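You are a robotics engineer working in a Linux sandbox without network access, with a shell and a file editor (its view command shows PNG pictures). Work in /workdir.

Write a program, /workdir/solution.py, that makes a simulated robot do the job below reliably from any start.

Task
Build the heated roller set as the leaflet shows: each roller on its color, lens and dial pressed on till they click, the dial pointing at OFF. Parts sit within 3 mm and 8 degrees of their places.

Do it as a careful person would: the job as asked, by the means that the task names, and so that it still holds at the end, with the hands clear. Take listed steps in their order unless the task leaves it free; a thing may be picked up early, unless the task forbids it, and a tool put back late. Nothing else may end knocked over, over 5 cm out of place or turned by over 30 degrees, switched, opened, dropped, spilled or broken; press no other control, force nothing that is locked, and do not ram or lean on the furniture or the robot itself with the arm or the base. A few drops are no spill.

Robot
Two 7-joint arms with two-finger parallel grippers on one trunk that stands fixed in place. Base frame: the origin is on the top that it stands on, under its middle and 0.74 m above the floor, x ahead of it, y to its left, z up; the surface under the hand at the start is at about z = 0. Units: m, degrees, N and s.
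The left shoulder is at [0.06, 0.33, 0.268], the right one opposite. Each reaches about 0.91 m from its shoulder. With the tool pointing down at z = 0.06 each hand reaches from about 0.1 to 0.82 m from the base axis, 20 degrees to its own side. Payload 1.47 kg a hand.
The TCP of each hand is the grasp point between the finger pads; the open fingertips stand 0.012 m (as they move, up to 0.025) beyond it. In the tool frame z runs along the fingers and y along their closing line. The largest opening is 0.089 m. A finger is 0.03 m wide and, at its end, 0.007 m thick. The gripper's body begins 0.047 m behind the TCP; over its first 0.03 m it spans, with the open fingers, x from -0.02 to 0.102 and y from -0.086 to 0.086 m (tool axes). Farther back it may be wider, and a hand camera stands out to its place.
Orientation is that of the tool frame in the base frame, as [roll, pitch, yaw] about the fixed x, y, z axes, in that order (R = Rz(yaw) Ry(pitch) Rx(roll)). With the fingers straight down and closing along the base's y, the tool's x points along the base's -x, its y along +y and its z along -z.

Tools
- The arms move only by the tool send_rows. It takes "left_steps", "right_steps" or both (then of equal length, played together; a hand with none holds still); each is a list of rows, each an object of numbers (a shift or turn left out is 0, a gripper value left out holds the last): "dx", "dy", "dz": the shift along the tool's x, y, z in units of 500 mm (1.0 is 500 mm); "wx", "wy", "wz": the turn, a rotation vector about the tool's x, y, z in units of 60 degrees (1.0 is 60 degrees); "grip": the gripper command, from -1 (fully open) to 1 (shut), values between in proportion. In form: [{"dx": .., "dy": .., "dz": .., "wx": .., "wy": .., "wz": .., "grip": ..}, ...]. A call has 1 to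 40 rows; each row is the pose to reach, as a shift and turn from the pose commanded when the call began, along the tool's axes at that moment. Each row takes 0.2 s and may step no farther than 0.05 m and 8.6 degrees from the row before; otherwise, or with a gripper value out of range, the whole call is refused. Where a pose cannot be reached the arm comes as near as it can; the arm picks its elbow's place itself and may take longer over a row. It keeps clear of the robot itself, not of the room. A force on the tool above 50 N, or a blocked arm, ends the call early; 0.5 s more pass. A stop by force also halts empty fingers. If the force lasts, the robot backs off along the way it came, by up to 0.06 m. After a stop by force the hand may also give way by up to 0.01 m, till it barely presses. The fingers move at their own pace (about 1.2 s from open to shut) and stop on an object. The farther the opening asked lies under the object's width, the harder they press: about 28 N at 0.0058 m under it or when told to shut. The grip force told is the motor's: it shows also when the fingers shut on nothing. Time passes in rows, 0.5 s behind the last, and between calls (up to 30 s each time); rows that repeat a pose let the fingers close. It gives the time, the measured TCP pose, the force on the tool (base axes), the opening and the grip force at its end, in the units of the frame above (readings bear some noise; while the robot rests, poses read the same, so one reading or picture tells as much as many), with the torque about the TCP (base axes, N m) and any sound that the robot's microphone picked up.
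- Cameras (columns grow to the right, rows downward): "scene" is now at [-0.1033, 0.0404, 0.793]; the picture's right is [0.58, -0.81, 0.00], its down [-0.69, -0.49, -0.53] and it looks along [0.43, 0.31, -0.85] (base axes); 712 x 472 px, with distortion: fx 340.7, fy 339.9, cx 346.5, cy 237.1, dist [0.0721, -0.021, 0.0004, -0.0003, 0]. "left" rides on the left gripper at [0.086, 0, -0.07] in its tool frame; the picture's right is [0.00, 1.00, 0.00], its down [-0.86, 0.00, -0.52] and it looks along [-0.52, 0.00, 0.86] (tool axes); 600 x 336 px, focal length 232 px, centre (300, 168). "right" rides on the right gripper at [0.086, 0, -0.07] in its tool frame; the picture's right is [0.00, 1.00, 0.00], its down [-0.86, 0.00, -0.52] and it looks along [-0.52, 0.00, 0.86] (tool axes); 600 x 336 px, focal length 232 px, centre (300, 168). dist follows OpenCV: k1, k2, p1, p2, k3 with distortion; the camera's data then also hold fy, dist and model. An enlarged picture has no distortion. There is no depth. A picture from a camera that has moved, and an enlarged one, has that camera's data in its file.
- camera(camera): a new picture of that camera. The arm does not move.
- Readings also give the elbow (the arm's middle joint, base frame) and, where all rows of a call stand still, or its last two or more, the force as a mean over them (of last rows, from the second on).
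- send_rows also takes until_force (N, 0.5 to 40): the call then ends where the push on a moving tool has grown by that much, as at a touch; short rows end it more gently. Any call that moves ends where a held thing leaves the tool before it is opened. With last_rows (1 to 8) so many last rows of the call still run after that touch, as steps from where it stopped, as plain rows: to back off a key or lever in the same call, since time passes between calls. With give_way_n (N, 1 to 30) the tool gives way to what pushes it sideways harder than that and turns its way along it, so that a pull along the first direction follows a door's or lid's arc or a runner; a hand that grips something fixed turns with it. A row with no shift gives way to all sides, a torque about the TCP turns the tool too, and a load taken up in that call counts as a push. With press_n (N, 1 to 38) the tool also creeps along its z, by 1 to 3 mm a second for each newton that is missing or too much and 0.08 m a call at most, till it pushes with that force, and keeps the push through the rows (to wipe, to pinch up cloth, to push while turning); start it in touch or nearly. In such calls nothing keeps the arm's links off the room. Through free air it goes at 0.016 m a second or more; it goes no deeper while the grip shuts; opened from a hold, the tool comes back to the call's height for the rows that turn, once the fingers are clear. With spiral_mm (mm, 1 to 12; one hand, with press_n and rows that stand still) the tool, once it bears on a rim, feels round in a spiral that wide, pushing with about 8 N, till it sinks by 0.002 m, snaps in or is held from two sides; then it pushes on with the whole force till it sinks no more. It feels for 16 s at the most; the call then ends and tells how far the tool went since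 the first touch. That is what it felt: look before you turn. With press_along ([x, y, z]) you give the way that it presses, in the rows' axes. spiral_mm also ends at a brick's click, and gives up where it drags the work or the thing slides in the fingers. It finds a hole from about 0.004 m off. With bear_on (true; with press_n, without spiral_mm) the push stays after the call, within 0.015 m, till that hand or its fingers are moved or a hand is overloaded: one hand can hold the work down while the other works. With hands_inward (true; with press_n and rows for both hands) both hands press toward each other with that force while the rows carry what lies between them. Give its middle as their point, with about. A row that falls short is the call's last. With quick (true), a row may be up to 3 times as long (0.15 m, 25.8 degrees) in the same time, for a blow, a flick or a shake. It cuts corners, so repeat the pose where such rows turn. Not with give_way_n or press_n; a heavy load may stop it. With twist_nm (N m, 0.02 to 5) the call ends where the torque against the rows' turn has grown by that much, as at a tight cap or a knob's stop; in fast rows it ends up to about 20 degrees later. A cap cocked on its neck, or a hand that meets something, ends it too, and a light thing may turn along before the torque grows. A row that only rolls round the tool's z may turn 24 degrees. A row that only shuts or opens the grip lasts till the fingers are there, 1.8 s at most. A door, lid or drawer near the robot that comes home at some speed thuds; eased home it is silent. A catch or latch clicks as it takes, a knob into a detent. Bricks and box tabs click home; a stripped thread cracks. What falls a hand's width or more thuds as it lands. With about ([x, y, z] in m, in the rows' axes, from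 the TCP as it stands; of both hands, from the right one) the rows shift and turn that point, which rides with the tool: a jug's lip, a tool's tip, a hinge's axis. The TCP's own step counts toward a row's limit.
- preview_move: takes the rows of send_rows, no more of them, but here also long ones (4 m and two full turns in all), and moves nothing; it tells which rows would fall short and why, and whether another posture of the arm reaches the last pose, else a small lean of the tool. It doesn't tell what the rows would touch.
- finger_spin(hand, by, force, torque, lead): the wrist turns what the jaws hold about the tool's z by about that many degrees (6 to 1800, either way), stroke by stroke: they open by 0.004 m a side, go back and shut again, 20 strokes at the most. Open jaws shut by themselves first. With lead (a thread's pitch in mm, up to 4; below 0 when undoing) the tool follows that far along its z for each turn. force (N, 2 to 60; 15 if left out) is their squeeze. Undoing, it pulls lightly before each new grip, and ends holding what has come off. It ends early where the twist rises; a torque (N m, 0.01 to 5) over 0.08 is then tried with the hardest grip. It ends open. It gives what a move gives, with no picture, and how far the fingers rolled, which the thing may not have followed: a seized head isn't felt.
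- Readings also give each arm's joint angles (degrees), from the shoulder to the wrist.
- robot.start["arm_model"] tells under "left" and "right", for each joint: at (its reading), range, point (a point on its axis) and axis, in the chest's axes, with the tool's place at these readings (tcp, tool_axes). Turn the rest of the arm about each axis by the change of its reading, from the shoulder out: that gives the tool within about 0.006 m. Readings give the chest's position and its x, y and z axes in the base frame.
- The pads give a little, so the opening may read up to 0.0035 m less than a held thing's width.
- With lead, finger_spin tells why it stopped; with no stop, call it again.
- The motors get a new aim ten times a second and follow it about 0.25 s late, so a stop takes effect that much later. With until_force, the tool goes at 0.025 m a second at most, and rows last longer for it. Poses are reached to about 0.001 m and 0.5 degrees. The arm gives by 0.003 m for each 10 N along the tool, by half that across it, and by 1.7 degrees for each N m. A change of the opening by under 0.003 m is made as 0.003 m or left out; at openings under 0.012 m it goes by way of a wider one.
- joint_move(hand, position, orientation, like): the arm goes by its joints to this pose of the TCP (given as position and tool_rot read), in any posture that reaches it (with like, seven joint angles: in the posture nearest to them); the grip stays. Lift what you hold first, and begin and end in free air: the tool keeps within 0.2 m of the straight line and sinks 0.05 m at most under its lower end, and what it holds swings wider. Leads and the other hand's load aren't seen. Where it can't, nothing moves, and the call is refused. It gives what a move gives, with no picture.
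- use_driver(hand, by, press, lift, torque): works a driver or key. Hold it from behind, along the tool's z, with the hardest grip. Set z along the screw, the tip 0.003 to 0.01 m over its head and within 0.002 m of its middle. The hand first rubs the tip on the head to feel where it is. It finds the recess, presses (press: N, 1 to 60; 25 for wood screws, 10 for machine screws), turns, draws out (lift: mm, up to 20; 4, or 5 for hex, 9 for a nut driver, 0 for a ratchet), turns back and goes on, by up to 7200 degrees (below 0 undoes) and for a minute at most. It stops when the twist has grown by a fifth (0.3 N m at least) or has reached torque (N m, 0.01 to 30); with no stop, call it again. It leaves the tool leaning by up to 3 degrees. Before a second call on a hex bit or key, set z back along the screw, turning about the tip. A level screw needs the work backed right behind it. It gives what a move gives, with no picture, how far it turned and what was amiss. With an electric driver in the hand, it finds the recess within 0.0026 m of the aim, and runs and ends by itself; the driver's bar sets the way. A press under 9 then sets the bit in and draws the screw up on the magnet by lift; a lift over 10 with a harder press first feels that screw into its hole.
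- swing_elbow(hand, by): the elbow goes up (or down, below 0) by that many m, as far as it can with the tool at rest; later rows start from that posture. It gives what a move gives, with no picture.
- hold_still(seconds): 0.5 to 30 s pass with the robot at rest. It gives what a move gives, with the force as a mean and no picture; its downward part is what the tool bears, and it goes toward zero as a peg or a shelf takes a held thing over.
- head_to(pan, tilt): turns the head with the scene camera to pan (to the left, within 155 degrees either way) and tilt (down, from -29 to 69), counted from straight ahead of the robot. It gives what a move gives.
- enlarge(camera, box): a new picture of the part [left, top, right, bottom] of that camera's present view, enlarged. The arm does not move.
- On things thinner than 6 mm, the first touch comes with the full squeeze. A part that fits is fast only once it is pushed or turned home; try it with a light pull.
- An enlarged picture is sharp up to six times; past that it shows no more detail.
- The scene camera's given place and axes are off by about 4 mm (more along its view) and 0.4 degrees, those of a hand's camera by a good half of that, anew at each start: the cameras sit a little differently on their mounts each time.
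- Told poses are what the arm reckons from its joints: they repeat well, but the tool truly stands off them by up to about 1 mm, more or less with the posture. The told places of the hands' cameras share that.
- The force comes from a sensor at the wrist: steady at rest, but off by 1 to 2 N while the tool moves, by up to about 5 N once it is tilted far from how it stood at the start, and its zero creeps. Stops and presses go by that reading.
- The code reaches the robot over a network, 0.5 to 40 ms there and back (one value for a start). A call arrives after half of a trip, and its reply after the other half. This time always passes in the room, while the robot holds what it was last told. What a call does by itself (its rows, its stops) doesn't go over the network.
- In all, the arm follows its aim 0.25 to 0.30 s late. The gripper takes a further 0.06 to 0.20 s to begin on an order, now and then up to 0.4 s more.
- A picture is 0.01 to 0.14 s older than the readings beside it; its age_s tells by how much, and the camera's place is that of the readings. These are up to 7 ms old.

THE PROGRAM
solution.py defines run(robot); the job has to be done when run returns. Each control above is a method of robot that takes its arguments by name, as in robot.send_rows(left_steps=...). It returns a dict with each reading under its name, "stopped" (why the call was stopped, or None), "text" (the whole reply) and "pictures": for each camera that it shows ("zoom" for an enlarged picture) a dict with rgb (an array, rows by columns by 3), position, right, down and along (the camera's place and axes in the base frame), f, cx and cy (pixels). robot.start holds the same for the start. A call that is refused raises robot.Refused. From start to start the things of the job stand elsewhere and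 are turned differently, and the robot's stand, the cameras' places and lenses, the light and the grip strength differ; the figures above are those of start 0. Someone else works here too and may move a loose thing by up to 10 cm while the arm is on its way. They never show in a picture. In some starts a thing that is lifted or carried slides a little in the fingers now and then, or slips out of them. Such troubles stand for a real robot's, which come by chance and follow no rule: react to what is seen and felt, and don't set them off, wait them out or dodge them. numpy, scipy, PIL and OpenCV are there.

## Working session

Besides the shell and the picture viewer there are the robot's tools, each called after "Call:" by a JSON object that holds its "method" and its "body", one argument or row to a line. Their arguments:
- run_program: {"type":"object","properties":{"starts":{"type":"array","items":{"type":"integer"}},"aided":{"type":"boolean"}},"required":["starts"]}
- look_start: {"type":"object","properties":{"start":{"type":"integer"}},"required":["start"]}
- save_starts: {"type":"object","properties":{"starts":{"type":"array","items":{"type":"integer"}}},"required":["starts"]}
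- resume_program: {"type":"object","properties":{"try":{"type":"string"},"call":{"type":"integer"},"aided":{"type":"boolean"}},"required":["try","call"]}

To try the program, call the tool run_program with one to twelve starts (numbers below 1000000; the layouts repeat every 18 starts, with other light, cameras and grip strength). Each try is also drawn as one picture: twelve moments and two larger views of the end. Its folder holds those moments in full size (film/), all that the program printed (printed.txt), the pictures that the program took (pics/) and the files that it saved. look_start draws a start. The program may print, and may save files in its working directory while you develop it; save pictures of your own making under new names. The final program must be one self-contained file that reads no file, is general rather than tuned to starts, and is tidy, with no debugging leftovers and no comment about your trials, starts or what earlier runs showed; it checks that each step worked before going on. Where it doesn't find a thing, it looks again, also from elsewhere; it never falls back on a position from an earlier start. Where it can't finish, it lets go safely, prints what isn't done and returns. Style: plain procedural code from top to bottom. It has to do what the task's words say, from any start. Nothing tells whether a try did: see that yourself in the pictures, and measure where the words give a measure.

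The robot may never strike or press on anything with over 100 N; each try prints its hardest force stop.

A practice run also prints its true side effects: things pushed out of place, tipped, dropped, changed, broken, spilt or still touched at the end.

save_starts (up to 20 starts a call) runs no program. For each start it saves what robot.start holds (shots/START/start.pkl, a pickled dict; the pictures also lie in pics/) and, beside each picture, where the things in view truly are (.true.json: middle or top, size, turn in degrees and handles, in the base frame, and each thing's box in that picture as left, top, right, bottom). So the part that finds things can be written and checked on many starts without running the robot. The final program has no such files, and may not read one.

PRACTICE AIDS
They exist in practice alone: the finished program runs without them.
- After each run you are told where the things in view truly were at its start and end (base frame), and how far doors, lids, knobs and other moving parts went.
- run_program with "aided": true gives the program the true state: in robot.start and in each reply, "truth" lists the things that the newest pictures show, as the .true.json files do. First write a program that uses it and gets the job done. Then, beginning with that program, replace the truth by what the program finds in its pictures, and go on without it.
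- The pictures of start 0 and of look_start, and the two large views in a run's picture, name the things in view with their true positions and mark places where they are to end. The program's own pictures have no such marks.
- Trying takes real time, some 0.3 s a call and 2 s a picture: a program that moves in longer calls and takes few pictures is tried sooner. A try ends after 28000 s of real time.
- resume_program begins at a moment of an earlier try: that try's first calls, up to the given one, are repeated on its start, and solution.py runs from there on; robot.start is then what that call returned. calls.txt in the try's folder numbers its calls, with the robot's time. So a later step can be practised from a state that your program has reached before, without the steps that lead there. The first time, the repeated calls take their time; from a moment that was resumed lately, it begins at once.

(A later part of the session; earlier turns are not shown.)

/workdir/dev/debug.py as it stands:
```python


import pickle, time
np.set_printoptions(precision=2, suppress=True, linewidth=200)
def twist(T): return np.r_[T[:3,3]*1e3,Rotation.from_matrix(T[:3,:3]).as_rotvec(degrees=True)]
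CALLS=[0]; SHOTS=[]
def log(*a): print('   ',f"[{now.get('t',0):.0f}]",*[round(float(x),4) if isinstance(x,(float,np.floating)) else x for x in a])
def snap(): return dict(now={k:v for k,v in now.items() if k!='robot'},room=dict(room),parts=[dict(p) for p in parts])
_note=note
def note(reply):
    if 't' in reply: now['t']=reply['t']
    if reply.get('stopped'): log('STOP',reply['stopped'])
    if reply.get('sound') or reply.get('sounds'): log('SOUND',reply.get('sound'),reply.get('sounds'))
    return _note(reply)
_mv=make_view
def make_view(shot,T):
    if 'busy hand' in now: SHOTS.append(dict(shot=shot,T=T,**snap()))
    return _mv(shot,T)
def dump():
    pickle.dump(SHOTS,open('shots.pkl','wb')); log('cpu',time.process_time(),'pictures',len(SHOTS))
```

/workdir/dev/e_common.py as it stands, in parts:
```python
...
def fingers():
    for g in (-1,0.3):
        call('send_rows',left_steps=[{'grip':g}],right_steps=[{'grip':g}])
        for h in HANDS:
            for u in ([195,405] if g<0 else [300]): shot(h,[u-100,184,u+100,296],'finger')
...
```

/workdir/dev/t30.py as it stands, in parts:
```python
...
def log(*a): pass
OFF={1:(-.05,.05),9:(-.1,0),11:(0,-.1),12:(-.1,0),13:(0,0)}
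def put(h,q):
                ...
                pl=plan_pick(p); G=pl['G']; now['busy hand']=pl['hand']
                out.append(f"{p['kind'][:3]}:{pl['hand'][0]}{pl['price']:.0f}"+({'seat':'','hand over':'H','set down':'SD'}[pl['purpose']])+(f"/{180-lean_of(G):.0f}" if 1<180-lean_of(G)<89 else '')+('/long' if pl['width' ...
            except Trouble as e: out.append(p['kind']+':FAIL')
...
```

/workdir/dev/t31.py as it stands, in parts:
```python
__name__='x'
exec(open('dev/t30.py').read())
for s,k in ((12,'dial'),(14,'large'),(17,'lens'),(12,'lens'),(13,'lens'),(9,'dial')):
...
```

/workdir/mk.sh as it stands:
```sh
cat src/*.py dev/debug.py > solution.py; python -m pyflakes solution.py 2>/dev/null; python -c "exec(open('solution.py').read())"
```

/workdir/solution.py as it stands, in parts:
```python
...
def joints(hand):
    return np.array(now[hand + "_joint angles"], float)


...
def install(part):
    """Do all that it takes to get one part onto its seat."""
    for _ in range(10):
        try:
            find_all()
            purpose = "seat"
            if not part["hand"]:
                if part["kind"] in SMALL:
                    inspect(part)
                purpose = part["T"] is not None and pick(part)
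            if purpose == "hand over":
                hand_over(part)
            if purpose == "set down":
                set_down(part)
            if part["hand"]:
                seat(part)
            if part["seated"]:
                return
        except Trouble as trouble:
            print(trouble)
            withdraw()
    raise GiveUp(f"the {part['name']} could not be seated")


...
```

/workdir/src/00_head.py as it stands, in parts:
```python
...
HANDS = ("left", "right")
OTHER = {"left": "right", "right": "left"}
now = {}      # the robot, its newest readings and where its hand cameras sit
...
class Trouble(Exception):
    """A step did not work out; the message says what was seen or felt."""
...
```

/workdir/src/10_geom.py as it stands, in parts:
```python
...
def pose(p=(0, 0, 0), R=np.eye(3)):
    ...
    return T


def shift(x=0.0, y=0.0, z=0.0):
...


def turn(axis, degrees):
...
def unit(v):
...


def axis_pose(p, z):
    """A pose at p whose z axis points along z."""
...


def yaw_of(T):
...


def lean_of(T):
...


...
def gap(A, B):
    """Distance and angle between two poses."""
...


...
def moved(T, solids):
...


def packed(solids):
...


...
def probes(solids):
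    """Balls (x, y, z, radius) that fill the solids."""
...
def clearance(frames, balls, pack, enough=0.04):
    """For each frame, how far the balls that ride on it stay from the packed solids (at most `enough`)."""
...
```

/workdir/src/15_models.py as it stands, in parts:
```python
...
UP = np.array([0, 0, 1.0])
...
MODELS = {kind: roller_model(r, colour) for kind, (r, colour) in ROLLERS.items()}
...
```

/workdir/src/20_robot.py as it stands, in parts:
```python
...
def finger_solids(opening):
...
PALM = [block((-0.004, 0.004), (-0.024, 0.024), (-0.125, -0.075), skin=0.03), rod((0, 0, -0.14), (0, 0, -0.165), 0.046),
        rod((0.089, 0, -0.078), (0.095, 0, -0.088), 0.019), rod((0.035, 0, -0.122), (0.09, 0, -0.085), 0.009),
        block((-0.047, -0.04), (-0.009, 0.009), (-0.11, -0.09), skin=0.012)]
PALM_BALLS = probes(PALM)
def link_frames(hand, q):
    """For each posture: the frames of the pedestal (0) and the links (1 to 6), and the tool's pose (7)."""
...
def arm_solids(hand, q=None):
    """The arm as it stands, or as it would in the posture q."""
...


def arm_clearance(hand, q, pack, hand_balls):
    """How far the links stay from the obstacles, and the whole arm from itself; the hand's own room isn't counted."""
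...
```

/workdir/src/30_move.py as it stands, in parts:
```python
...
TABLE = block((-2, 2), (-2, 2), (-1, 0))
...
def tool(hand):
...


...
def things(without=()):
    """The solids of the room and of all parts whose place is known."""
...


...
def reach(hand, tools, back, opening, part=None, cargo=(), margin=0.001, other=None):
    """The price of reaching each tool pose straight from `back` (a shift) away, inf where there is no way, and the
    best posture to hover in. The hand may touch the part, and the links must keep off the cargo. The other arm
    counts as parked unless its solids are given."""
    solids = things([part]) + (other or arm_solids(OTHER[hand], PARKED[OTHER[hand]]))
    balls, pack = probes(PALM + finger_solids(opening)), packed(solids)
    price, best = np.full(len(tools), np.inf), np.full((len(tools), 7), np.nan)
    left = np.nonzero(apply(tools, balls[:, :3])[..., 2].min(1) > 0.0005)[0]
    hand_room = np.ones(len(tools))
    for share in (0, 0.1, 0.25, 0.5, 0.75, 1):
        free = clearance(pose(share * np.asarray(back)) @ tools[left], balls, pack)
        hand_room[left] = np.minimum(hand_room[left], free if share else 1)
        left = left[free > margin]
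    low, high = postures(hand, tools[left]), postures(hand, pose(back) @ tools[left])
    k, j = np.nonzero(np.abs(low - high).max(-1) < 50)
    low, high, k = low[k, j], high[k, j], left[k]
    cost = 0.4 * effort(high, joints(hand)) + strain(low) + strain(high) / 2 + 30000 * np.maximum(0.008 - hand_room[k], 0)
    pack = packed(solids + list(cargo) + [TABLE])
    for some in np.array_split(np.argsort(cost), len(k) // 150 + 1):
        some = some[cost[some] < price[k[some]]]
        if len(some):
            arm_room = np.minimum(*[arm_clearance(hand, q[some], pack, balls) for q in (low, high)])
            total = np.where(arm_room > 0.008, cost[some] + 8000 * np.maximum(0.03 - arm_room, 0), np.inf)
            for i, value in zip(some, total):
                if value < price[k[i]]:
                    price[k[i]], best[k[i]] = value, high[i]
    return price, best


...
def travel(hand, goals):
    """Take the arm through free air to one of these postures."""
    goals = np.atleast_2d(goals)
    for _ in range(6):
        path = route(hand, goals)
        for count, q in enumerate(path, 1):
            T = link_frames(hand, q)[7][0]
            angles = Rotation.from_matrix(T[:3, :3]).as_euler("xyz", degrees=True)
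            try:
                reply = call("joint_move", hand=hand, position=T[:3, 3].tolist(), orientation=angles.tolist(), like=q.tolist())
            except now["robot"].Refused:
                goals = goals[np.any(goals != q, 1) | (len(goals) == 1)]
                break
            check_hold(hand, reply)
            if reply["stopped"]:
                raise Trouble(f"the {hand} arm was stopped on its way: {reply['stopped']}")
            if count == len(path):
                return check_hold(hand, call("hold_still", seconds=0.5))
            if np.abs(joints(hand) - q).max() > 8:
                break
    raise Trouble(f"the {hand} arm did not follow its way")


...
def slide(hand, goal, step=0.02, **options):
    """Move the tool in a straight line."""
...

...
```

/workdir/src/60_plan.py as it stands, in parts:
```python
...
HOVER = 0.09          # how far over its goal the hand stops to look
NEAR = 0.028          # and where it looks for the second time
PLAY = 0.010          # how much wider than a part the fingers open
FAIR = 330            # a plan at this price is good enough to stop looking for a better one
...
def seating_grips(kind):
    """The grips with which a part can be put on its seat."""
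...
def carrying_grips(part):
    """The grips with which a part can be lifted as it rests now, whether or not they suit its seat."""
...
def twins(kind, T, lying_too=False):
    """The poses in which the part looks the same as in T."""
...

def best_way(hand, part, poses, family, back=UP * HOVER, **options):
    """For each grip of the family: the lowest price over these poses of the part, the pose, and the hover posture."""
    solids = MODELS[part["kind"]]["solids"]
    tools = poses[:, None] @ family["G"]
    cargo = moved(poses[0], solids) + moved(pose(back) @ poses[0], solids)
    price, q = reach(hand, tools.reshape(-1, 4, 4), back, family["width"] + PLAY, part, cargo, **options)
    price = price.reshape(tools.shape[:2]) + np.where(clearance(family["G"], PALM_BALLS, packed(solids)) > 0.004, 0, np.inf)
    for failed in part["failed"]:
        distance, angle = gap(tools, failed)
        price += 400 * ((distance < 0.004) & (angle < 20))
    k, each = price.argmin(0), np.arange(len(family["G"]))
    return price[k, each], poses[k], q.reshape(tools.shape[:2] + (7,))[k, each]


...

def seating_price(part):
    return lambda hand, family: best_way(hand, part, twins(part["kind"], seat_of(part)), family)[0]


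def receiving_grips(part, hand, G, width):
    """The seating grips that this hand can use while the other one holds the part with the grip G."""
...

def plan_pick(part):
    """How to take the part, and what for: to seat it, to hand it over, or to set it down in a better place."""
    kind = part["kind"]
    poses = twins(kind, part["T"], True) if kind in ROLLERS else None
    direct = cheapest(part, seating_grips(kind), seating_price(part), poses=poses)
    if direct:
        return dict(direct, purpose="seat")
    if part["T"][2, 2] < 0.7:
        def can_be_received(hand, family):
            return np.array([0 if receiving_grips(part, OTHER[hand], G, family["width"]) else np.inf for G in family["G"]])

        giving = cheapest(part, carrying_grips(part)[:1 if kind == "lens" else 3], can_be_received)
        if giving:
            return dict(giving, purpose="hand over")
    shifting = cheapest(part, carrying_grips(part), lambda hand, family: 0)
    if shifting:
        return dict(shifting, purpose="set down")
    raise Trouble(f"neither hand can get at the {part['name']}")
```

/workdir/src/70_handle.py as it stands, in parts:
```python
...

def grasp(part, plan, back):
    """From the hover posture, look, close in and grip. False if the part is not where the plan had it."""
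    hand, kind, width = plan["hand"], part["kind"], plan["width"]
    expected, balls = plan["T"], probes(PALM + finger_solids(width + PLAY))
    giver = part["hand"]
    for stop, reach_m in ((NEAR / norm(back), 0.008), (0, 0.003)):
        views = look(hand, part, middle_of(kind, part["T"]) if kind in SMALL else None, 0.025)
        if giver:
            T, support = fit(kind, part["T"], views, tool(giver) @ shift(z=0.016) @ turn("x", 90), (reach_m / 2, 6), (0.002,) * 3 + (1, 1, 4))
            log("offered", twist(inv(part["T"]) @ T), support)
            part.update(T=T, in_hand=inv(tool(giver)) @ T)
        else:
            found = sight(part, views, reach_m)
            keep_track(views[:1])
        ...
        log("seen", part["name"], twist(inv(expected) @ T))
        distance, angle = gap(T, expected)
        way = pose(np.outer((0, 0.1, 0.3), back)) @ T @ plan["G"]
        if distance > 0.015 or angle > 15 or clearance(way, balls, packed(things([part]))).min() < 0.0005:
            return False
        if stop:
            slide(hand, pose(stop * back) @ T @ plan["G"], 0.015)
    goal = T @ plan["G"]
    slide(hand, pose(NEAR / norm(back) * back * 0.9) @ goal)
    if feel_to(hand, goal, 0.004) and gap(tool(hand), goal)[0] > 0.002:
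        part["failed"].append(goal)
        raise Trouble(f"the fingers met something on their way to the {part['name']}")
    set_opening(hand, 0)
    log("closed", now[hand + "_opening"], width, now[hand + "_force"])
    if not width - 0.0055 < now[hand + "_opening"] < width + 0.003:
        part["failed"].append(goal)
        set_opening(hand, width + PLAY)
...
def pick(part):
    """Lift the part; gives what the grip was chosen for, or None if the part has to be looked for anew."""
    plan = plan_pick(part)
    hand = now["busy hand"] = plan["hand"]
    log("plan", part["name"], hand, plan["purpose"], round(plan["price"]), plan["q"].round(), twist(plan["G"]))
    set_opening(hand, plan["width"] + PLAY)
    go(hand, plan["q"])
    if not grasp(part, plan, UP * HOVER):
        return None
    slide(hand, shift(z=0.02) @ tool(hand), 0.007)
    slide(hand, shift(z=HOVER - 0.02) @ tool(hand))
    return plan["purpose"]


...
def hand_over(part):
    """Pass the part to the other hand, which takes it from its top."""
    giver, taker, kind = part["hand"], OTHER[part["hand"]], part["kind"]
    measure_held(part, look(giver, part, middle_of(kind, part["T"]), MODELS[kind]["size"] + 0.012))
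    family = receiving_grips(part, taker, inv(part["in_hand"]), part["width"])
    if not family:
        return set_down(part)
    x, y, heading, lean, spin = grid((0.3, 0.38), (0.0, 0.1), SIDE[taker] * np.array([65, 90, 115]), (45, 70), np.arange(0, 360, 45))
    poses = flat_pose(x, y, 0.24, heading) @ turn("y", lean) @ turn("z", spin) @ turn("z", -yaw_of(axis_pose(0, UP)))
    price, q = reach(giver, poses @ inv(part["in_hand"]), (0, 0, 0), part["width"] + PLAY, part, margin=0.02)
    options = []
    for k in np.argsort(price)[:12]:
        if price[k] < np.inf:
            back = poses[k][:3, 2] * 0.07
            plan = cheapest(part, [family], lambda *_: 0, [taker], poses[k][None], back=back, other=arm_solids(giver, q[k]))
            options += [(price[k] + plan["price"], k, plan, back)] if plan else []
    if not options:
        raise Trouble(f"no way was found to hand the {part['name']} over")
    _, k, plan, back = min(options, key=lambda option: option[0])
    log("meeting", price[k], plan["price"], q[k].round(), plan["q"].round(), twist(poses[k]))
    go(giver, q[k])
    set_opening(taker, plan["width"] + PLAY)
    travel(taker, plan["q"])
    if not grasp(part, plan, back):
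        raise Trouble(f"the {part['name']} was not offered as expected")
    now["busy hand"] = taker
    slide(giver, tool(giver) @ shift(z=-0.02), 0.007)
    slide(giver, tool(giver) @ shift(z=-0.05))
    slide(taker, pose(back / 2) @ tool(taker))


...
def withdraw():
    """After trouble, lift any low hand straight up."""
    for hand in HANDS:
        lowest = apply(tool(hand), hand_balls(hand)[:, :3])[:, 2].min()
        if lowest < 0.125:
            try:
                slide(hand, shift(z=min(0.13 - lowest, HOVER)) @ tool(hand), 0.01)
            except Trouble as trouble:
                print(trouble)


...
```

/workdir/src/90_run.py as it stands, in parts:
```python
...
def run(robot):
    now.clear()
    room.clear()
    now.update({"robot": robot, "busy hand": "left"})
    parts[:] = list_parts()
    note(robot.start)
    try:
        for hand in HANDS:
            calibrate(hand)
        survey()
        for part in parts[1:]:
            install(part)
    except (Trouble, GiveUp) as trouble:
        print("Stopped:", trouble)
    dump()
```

View /workdir/pics/a.png

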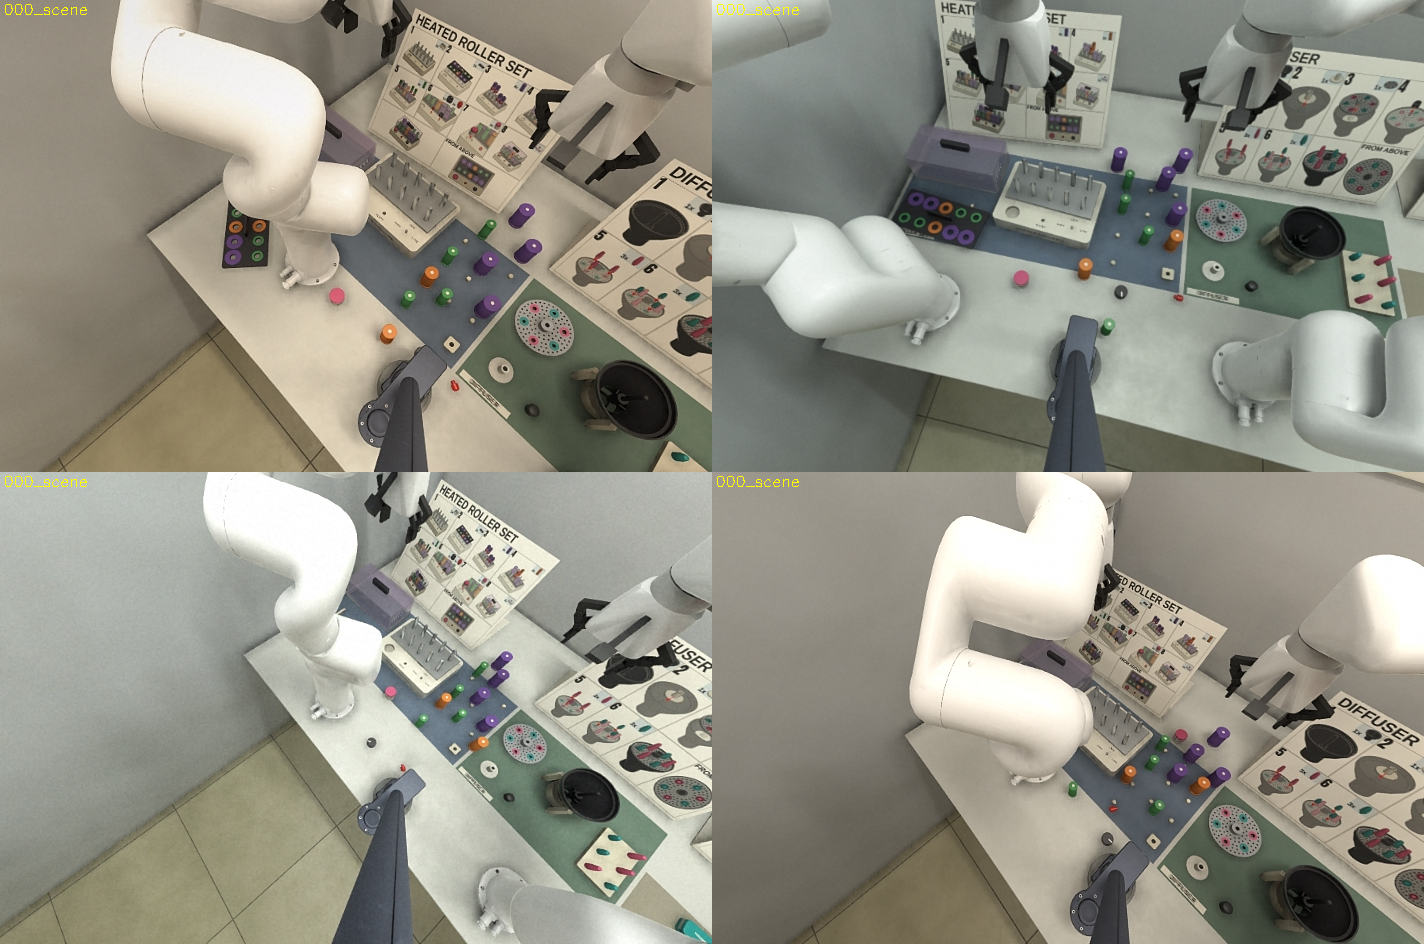

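```bash
cd /workdir && export OMP_NUM_THREADS=1 OPENBLAS_NUM_THREADS=1 && cat > dev/ed.py <<'E'
def sub(f,a,b,n=1):
    import glob
    f=glob.glob(f'/workdir/src/{f}*')[0] if f.isdigit() else f
    s=open(f).read(); assert a in s,(f,a); open(f,'w').write(s.replace(a,b) if n==0 else s.replace(a,b,n))
def swap(f,start,end,new):
    import glob
    f=glob.glob(f'/workdir/src/{f}*')[0]
    s=open(f).read(); a=s.index(start); b=s.index(end,a+1) if end else len(s); open(f,'w').write(s[:a]+new+s[b:])
E
python - <<'E'
exec(open('dev/ed.py').read())
sub('30','''    solids = things([part]) + (other''','''    back = np.broadcast_to(back, (len(tools), 3))
    solids = things([part]) + (other''')
sub('30','pose(share * np.asarray(back)) @ tools[left]','pose(share * back[left]) @ tools[left]')
sub('30','pose(back) @ tools[left])\n','pose(back[left]) @ tools[left])\n')
swap('60','def best_way(','def seating_price','''def way_back(tools, slanted):
    """The shift from each tool pose to its hover pose: straight up, or back along the fingers."""
    return HOVER * (-tools[..., :3, 2] if slanted else UP + 0 * tools[..., :3, 2])


def best_way(hand, part, poses, family, slanted=False, **options):
    """For each grip of the family: the lowest price over these poses of the part, the pose, and the hover posture."""
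    solids = MODELS[part["kind"]]["solids"]
    shape = len(poses), len(family["G"])
    tools = (poses[:, None] @ family["G"]).reshape(-1, 4, 4)
    back = way_back(tools, slanted)
    cargo = moved(poses[0], solids) + moved(pose(back.mean(0)) @ poses[0], solids)
    price, q = reach(hand, tools, back, family["width"] + PLAY, part, cargo, **options)
    for share in (0.2, 0.4, 0.7, 1) * slanted:
        carried = pose(share * back) @ np.repeat(poses, shape[1], 0)
        price[clearance(carried, probes(solids), packed(things([part]))) < 0.003] = np.inf
    for failed in part["failed"]:
        distance, angle = gap(tools, failed)
        price += 400 * ((distance < 0.004) & (angle < 20))
    price = price.reshape(shape) + np.where(clearance(family["G"], PALM_BALLS, packed(solids)) > 0.004, 0, np.inf)
    k, each = price.argmin(0), np.arange(shape[1])
    return price[k, each], poses[k], q.reshape(shape + (7,))[k, each]


def cheapest(part, poses, families, further=lambda hand, family: 0, hands=HANDS, slanted=False, **options):
    """The cheapest way to take the part with a grip of these families, or None. `further(hand, family)` prices
    what each grip is to do afterwards."""
    best = {"price": np.inf}
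    for family in families:
        for hand in hands:
            base = family["price"] + 40 * (hand != now["busy hand"])
            if best["price"] > FAIR + base.min() / 2:
                price, T, q = best_way(hand, part, poses, family, slanted, **options)
                if price.min() + base.min() < best["price"]:
                    price = price + base + further(hand, family)
                    k = np.argmin(price)
                    if price[k] < best["price"]:
                        best = {"price": price[k], "hand": hand, "T": T[k], "G": family["G"][k], "width": family["width"],
                                "q": q[k], "back": way_back(T[k] @ family["G"][k], slanted)}
    return best if best["price"] < np.inf else None


''')
swap('60','def plan_pick(',None,'''def plan_pick(part):
    """How to take the part, and what for: to seat it, to hand it over, or to set it down in a better place."""
    kind = part["kind"]
    poses = twins(kind, part["T"])

    def receiving_price(hand, family):
        return np.array([0 if receiving_grips(part, OTHER[hand], G, family["width"]) else np.inf for G in family["G"]])

    ways = [("seat", twins(kind, part["T"], True), seating_grips(kind), seating_price(part))]
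    if part["T"][2, 2] < 0.7:
        ways.append(("hand over", poses, carrying_grips(part)[:1 if kind == "lens" else 3], receiving_price))
    ways.append(("set down", poses, carrying_grips(part)))
    for purpose, *way in ways:
        plan = cheapest(part, *way) or cheapest(part, *way, slanted=True)
        if plan:
            return dict(plan, purpose=purpose)
    raise Trouble(f"neither hand can get at the {part['name']}")


''')
sub('70','def grasp(part, plan, back):','def grasp(part, plan):')
sub('70','''hand, kind, width = plan["hand"], part["kind"], plan["width"]''','''hand, kind, width, back = plan["hand"], part["kind"], plan["width"], plan["back"]
    now[hand + " way out"] = unit(back)''')
sub('70','NEAR / norm(back), 0.008','NEAR / HOVER, 0.008')
sub('70','pose(NEAR / norm(back) * back * 0.9)','pose(0.9 * NEAR / HOVER * back)')
sub('70','''    if not grasp(part, plan, UP * HOVER):
        return None
    slide(hand, shift(z=0.02) @ tool(hand), 0.007)
    slide(hand, shift(z=HOVER - 0.02) @ tool(hand))
''','''    if not grasp(part, plan):
        withdraw()
        return None
    slide(hand, pose(0.25 * plan["back"]) @ tool(hand), 0.007)
    slide(hand, pose(0.75 * plan["back"]) @ tool(hand))
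''')
sub('70','''            back = poses[k][:3, 2] * 0.07
            plan = cheapest(part, [family], lambda *_: 0, [taker], poses[k][None], back=back, other=arm_solids(giver, q[k]))
            options += [(price[k] + plan["price"], k, plan, back)] if plan else []''','''            plan = cheapest(part, poses[k][None], [family], hands=[taker], slanted=True, other=arm_solids(giver, q[k]))
            options += [(price[k] + plan["price"], k, plan)] if plan else []''')
sub('70','_, k, plan, back = min','_, k, plan = min')
sub('70','grasp(part, plan, back):','grasp(part, plan):')
sub('70','pose(back / 2)','pose(plan["back"] / 2)')
sub('70',' @ turn("z", -yaw_of(axis_pose(0, UP)))','')
sub('70','''shift(z=min(0.13 - lowest, HOVER)) @ tool(hand)''','''pose(min(0.13 - lowest, HOVER) * now[hand + " way out"]) @ tool(hand)''')
sub('30','''    goals = np.atleast_2d(goals)
''','''    goals, now[hand + " way out"] = np.atleast_2d(goals), UP
''')
sub('90','"busy hand": "left"}','"busy hand": "left", "left way out": UP, "right way out": UP}')
sub('dev/t30.py','13:(0,0)','14:(0,-.15)')
sub('dev/t30.py',"+('/long'","+('s' if pl['back'][2]<0.089 else '')+('/long'")
E
python dev/t30.py 9 12 14 17; sh mk.sh
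```

```text
9 2s dec:l457 lar:l191 lar:l160 lar:l206 lar:l166 med:l205 med:l250 sma:l343/15 sma:l141 sma:l227 sma:l257 dia:r556/15 len:l212H tub:l254/15 cov:l127
12 2s dec:l424 lar:l157 lar:l165 lar:l114 lar:l127 med:l200 med:l197 sma:l189 sma:l115 sma:l166 sma:l217 dia:l209SD/30s len:l220SD tub:l384/30 cov:l90
14 1s dec:l440 lar:l107 lar:l150 lar:l142 lar:l146 med:l195 med:l105 sma:l265/15 sma:l174 sma:l104 sma:l104 dia:l198 len:l58H tub:l328 cov:l113
17 2s dec:l367 lar:l145 lar:l170 lar:l83 lar:l85 med:l170 med:l137 sma:l178 sma:l206 sma:l167 sma:l143 dia:r242/15 len:r198SDs tub:l240/15 cov:l154
```

Call:
{"method": "run_program", "body": {
  "starts": [2]
}}

```text
start 2: the program ran to its end; ended at 67 s after 100 calls; force stops 0; side effects: rs deck is still touched; picture: runs/015_start2/film.png
truly, at the start (base frame, m): roller heater middle [0.385, 0.173, 0.05], turned -87.0 degrees; roller deck middle [0.203, 0.467, 0.018], turned -14.0 degrees; large roller middle [0.381, -0.116, 0.031], turned -90.0 degrees; large roller middle [0.453, -0.116, 0.031], turned -90.0 degrees; medium roller middle [0.185, -0.115, 0.031], turned 12.0 degrees; small roller middle [0.415, 0.018, 0.031], turned 159.0 degrees; small roller middle [0.309, -0.054, 0.031], turned -90.0 degrees; small roller middle [0.365, 0.023, 0.031], turned -2.0 degrees; small roller middle [0.112, 0.064, 0.031], turned -101.0 degrees; medium roller middle [0.309, 0.009, 0.031], turned -90.0 degrees; large roller middle [0.472, -0.014, 0.031], turned -87.0 degrees; large roller middle [0.358, -0.06, 0.031], turned -101.0 degrees; pin tub middle [0.212, 0.09, 0.018], turned 66.0 degrees; roller cover middle [0.404, 0.426, 0.05], turned -85.0 degrees; heat dial middle [0.093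, -0.071, 0.009], turned -70.0 degrees; lamp lens middle [0.196, -0.169, 0.007], turned -170.0 degrees
truly, at the end (base frame, m): roller heater middle [0.385, 0.173, 0.05], turned -87.0 degrees; roller deck middle [0.474, 0.312, 0.276], turned -78.0 degrees; large roller middle [0.381, -0.116, 0.031], turned -90.0 degrees; large roller middle [0.453, -0.116, 0.031], turned -90.0 degrees; medium roller middle [0.185, -0.115, 0.031], turned 12.0 degrees; small roller middle [0.415, 0.018, 0.031], turned 159.0 degrees; small roller middle [0.309, -0.054, 0.031], turned -90.0 degrees; small roller middle [0.365, 0.023, 0.031], turned -2.0 degrees; small roller middle [0.112, 0.064, 0.031], turned -101.0 degrees; medium roller middle [0.309, 0.009, 0.031], turned -90.0 degrees; large roller middle [0.472, -0.014, 0.031], turned -87.0 degrees; large roller middle [0.358, -0.06, 0.031], turned -101.0 degrees; pin tub middle [0.212, 0.09, 0.018], turned 66.0 degrees; roller cover middle [0.404, 0.426, 0.05], turned -85.0 degrees; heat dial middle [0.093, -0.071, 0.009], turned -70.0 degrees; lamp lens middle [0.196, -0.169, 0.007], turned -170.0 degrees
    [22] plan deck left seat 536 [  8. -29. -38. 157. 151. -48. -21.] [-20.     0.    32.67   0.   180.     0.  ]
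    [54] seen deck [ 0.61 -0.08  0.92  0.85 -0.28 -0.18]
    [55] seen deck [ 0.58 -0.33  0.84  1.21 -0.39 -0.19]
    [60] closed 0.006 0.006 [-0.1, -0.1, 0.4]
the left arm did not follow its way
the left arm did not follow its way
the left arm did not follow its way
the left arm did not follow its way
the left arm did not follow its way
the left arm did not follow its way
the left arm did not follow its way
the left arm did not follow its way
the left arm did not follow its way
the left arm did not follow its way
Stopped: the deck could not be seated
    [66] cpu 27.0112 pictures 12
```

```bash
cd /workdir && cut -c1-420 runs/015_start2/calls.txt | sed -n '15,46p'
```

```text
15 12.0 s camera
16 14.7 s joint_move
17 15.7 s hold_still
18 15.7 s camera
19 18.1 s joint_move
20 19.1 s hold_still
21 19.1 s camera
22 21.2 s joint_move
23 22.2 s hold_still
24 22.2 s camera
25 47.6 s send_rows
26 48.7 s joint_move
27 51.4 s joint_move
28 52.8 s joint_move
29 53.8 s hold_still
30 53.8 s camera
31 55.4 s send_rows
32 55.4 s camera
33 56.3 s send_rows
34 58.2 s send_rows
35 59.5 s send_rows
36 60.9 s send_rows
37 62.2 s send_rows
38 63.4 s joint_move
39 64.4 s joint_move
40 66.0 s joint_move
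```

View /workdir/runs/015_start2/film.png

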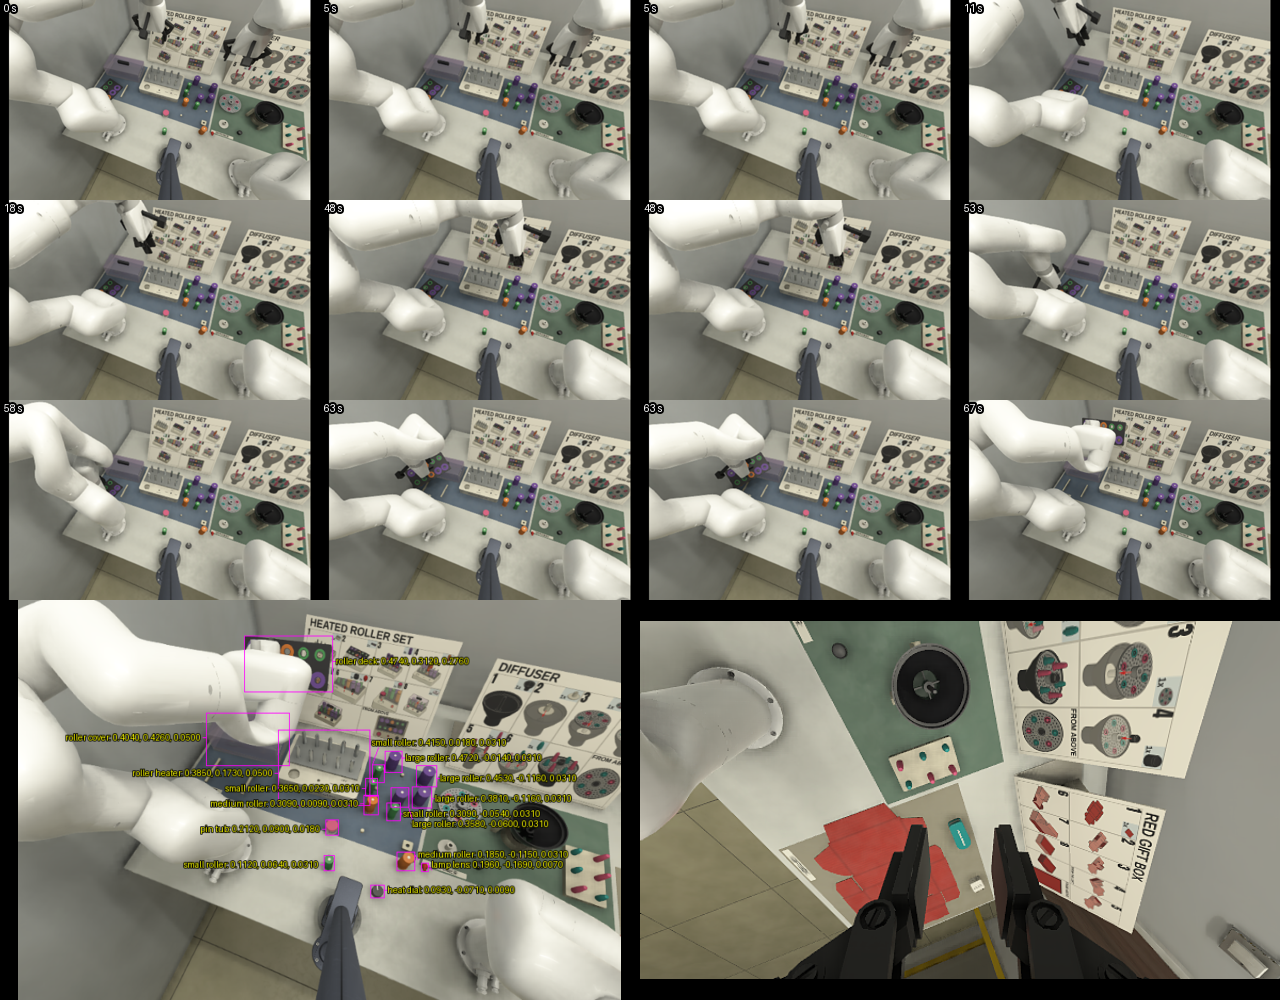

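```bash
cd /workdir && cat >> dev/debug.py <<'E'
def call(name, **a):
    try: r=getattr(now["robot"],name)(**a)
    except now['robot'].Refused as e:
        log('REFUSED',name,np.array(a.get('like',0)),joints(a['hand']) if 'hand' in a else '',str(e)[:400]); raise
    if name=='joint_move':
        note(r); d=np.abs(joints(a['hand'])-a['like']).max()
        if d>4: log('joint_move off',np.array(a['like']),joints(a['hand']))
    return note(r)
E
sed -n 41,46p runs/015_start2/calls.txt; sh mk.sh; sed -i 's/for _ in range(10):/for _ in range(2):/' solution.py
```

```text
(no output)
```

Call:
{"method": "run_program", "body": {
  "starts": [2]
}}

```text
start 2: the program ran to its end; ended at 65 s after 52 calls; force stops 0; side effects: rs deck is still touched; picture: runs/016_start2/film.png
truly, at the start (base frame, m): roller heater middle [0.385, 0.173, 0.05], turned -87.0 degrees; roller deck middle [0.203, 0.467, 0.018], turned -14.0 degrees; large roller middle [0.381, -0.116, 0.031], turned -90.0 degrees; large roller middle [0.453, -0.116, 0.031], turned -90.0 degrees; medium roller middle [0.185, -0.115, 0.031], turned 12.0 degrees; small roller middle [0.415, 0.018, 0.031], turned 159.0 degrees; small roller middle [0.309, -0.054, 0.031], turned -90.0 degrees; small roller middle [0.365, 0.023, 0.031], turned -2.0 degrees; small roller middle [0.112, 0.064, 0.031], turned -101.0 degrees; medium roller middle [0.309, 0.009, 0.031], turned -90.0 degrees; large roller middle [0.472, -0.014, 0.031], turned -87.0 degrees; large roller middle [0.358, -0.06, 0.031], turned -101.0 degrees; pin tub middle [0.212, 0.09, 0.018], turned 66.0 degrees; roller cover middle [0.404, 0.426, 0.05], turned -85.0 degrees; heat dial middle [0.093, -0.071, 0.009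], turned -70.0 degrees; lamp lens middle [0.196, -0.169, 0.007], turned -170.0 degrees
truly, at the end (base frame, m): roller heater middle [0.385, 0.173, 0.05], turned -87.0 degrees; roller deck middle [0.474, 0.315, 0.274], turned -78.0 degrees; large roller middle [0.381, -0.116, 0.031], turned -90.0 degrees; large roller middle [0.453, -0.116, 0.031], turned -90.0 degrees; medium roller middle [0.185, -0.115, 0.031], turned 12.0 degrees; small roller middle [0.415, 0.018, 0.031], turned 159.0 degrees; small roller middle [0.309, -0.054, 0.031], turned -90.0 degrees; small roller middle [0.365, 0.023, 0.031], turned -2.0 degrees; small roller middle [0.112, 0.064, 0.031], turned -101.0 degrees; medium roller middle [0.309, 0.009, 0.031], turned -90.0 degrees; large roller middle [0.472, -0.014, 0.031], turned -87.0 degrees; large roller middle [0.358, -0.06, 0.031], turned -101.0 degrees; pin tub middle [0.212, 0.09, 0.018], turned 66.0 degrees; roller cover middle [0.404, 0.426, 0.05], turned -85.0 degrees; heat dial middle [0.093, -0.071, 0.009], turned -70.0 degrees; lamp lens middle [0.196, -0.169, 0.007], turned -170.0 degrees
    [21] plan deck left seat 535 [  8. -29. -37. 157. 152. -48. -21.] [-20.     0.    32.67   0.   180.     0.  ]
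    [53] seen deck [ 0.63 -0.22  0.83  0.67 -0.23 -0.15]
    [54] seen deck [ 0.54 -0.07  0.91  0.87 -0.36 -0.03]
    [58] closed 0.006 0.006 [-0.2, -0.3, 0.4]
    [63] REFUSED joint_move [-29.52 -31.43  52.63 134.22  59.72  22.58  52.11] [ 28.3 -35.4 -23.3 152.9 134.4 -37.9 -21.2] it found no way there; nothing moved
    [63] REFUSED joint_move [ -7.67 -34.4   29.78 151.65  63.34  22.45  62.81] [ 28.3 -35.4 -23.3 152.9 134.4 -37.9 -21.2] it found no way there; nothing moved
    [65] REFUSED joint_move [-39.1  -25.99  57.44 140.89  26.37  56.6   93.  ] [ 15.5 -28.8  12.3 154.5 103.8 -27.3  13.7] it found no way there; nothing moved
    [65] REFUSED joint_move [-39.1  -25.99  57.44 140.89  26.37  56.6   93.  ] [ 15.5 -28.8  12.3 154.5 103.8 -27.3  13.7] it found no way there; nothing moved
    [65] REFUSED joint_move [-39.1  -25.99  57.44 140.89  26.37  56.6   93.  ] [ 15.5 -28.8  12.3 154.5 103.8 -27.3  13.7] it found no way there; nothing moved
    [65] REFUSED joint_move [-39.1  -25.99  57.44 140.89  26.37  56.6   93.  ] [ 15.5 -28.8  12.3 154.5 103.8 -27.3  13.7] it found no way there; nothing moved
the left arm did not follow its way
    [65] REFUSED joint_move [-39.1  -25.99  57.44 140.89  26.37  56.6   93.  ] [ 15.5 -28.8  12.3 154.5 103.8 -27.3  13.7] it found no way there; nothing moved
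    [65] REFUSED joint_move [-39.1  -25.99  57.44 140.89  26.37  56.6   93.  ] [ 15.5 -28.8  12.3 154.5 103.8 -27.3  13.7] it found no way there; nothing moved
    [65] REFUSED joint_move [-39.1  -25.99  57.44 140.89  26.37  56.6   93.  ] [ 15.5 -28.8  12.3 154.5 103.8 -27.3  13.7] it found no way there; nothing moved
    [65] REFUSED joint_move [-39.1  -25.99  57.44 140.89  26.37  56.6   93.  ] [ 15.5 -28.8  12.3 154.5 103.8 -27.3  13.7] it found no way there; nothing moved
    [65] REFUSED joint_move [-39.1  -25.99  57.44 140.89  26.37  56.6   93.  ] [ 15.5 -28.8  12.3 154.5 103.8 -27.3  13.7] it found no way there; nothing moved
    [65] REFUSED joint_move [-39.1  -25.99  57.44 140.89  26.37  56.6   93.  ] [ 15.5 -28.8  12.3 154.5 103.8 -27.3  13.7] it found no way there; nothing moved
the left arm did not follow its way
Stopped: the deck could not be seated
    [65] cpu 26.6605 pictures 12
```

```bash
cd /workdir && cat > dev/t32.py <<'E'
exec(open('dev/lib.py').read())
now['left_opening']=0.006
balls=probes(PALM+finger_solids(0.006))
for a,b in [([8,-29,-37,157,152,-48,-21],[28.3,-35.4,-23.3,152.9,134.4,-37.9,-21.2]),([28.3,-35.4,-23.3,152.9,134.4,-37.9,-21.2],[-29.52,-31.43,52.63,134.22,59.72,22.58,52.11]),([28.3,-35.4,-23.3,152.9,134.4,-37.9,-21.2],[-7.67,-34.4,29.78,151.65,63.34,22.45,62.81]),([28.3,-35.4,-23.3,152.9,134.4,-37.9,-21.2],[15.5,-28.8,12.3,154.5,103.8,-27.3,13.7]),([15.5,-28.8,12.3,154.5,103.8,-27.3,13.7],[-39.1,-25.99,57.44,140.89,26.37,56.6,93.])]:
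    q=np.linspace(a,b,7); T=link_frames('left',q)[7]
    print((180-lean_of(T)).round(),T[:,2,3],T[:,0,3],arm_clearance('left',q,packed([TABLE]),balls))
E
python dev/t32.py; cat runs/016_start2/calls.txt | tail -5; cat dev/e_prev.py | head -40
```

```text
[ 4.  9. 13. 18. 23. 28. 32.] [0.127 0.135 0.144 0.156 0.17  0.186 0.203] [0.183 0.21  0.238 0.268 0.297 0.326 0.353] [0.035 0.035 0.035 0.035 0.035 0.035 0.035]
[32. 50. 63. 70. 69. 62. 50.] [0.203 0.28  0.356 0.41  0.429 0.409 0.359] [0.353 0.426 0.481 0.517 0.537 0.542 0.534] [0.035 0.035 0.035 0.035 0.035 0.035 0.035]
[32. 46. 57. 62. 62. 56. 46.] [0.203 0.25  0.296 0.33  0.341 0.327 0.289] [0.353 0.413 0.459 0.489 0.501 0.495 0.475] [0.035 0.035 0.035 0.035 0.035 0.035 0.035]
[32. 37. 42. 46. 50. 53. 56.] [0.203 0.22  0.237 0.252 0.266 0.277 0.285] [0.353 0.373 0.392 0.41  0.427 0.441 0.454] [0.035 0.035 0.035 0.035 0.035 0.035 0.035]
[56. 59. 56. 47. 35. 18.  0.] [0.285 0.309 0.309 0.286 0.246 0.201 0.167] [0.454 0.494 0.511 0.508 0.487 0.452 0.409] [0.035 0.035 0.035 0.035 0.035 0.035 0.035]
36 59.7 s send_rows
37 61.0 s send_rows
38 62.2 s joint_move
39 63.2 s joint_move
40 64.8 s joint_move
import pickle
SOLIDS={}
def run(robot):
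    now["robot"]=robot; note(robot.start)
    log=[]
    call("send_rows",left_steps=[{'grip':0.0}],right_steps=[{'grip':0.0}])
    def prev(h,poses,tag):
        rows=[rows_between(tool(h),T)[-1] for T in poses]
        try: r=robot.preview_move(**{h+'_steps':rows}); txt=r['text']
        except robot.Refused as e: txt='REF '+str(e)
        log.append((tag,h,np.array(poses),txt,joints(h),now[h+'_opening']))
    D=turn('x',180)
    # toward the mast
    for h,az,yaw,z in [('right',0,0,0.03),('right',0,90,0.03),('right',0,180,0.03),('right',-45,135,0.03),('right',-45,225,0.03),('right',-90,180,0.03),('right',-90,270,0.03),('right',0,180,0.15),('right',-45,225,0.15),('right',-90,180,0.25)]:
        ds=np.arange(0.22,0.04,-0.005)
        prev(h,[flat_pose(d*np.cos(np.radians(az)),d*np.sin(np.radians(az)),z,yaw)@D for d in ds],'mast')
    for az,yaw,z in [(0,180,0.03),(0,90,0.03),(-30,200,0.03),(30,150,0.03),(0,180,0.12)]:
        ds=np.arange(0.28,0.09,-0.005)
        prev('left',[flat_pose(0.06+d*np.cos(np.radians(az)),0.33+d*np.sin(np.radians(az)),z,yaw)@D for d in ds],'base')
    Lp=tool('left')
    for yaw in (180,135):
        prev('right',[flat_pose(Lp[0,3],Lp[1,3]-d,Lp[2,3],yaw)@D for d in np.arange(0.22,0.04,-0.005)],'hand')
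    pickle.dump(log,open('log.pkl','wb'))
    for l in log[:2]+log[10:11]: print(l[3])
    # joint_move behaviour
    room['mast']=MAST; room['wall']=[block((-2,2),(0.55,2),(-1,2))]; room['leaf']=[block((0.55,1),(-1,1),(0,0.27))]; room['low']=[block((-1,1),(-1,1),(0,0.1))]
    for h,q in [('right',[-20,-30,0,120,0,80,0]),('left',[20,-50,0,130,0,90,0]),('left',[40,20,0,120,0,40,100]),('left',[40,20,0,120,0,40,-100]),('left',[0,-20,60,120,20,80,-100]),('left',[-150,20,-120,120,20,80,-100])]:
        q=np.array(q,float); 
        try:
            path=route(h,q[None])
        except Trouble as e: print(e); continue
        for w in path:
            q0=joints(h); t0=robot.hold_still(seconds=0.5)['t']; T=link_frames(h,w)[7][0]
            r=call("joint_move",hand=h,position=T[:3,3].tolist(),orientation=Rotation.from_matrix(T[:3,:3]).as_euler('xyz',degrees=True).tolist(),like=w.tolist())
            print(h,np.round(w-q0),round(r['t']-t0,1),r['stopped'],np.round(joints(h)-w,1),np.round((tool(h)[:3,3]-T[:3,3])*1e3,1),round(gap(tool(h),T)[1],2))
```

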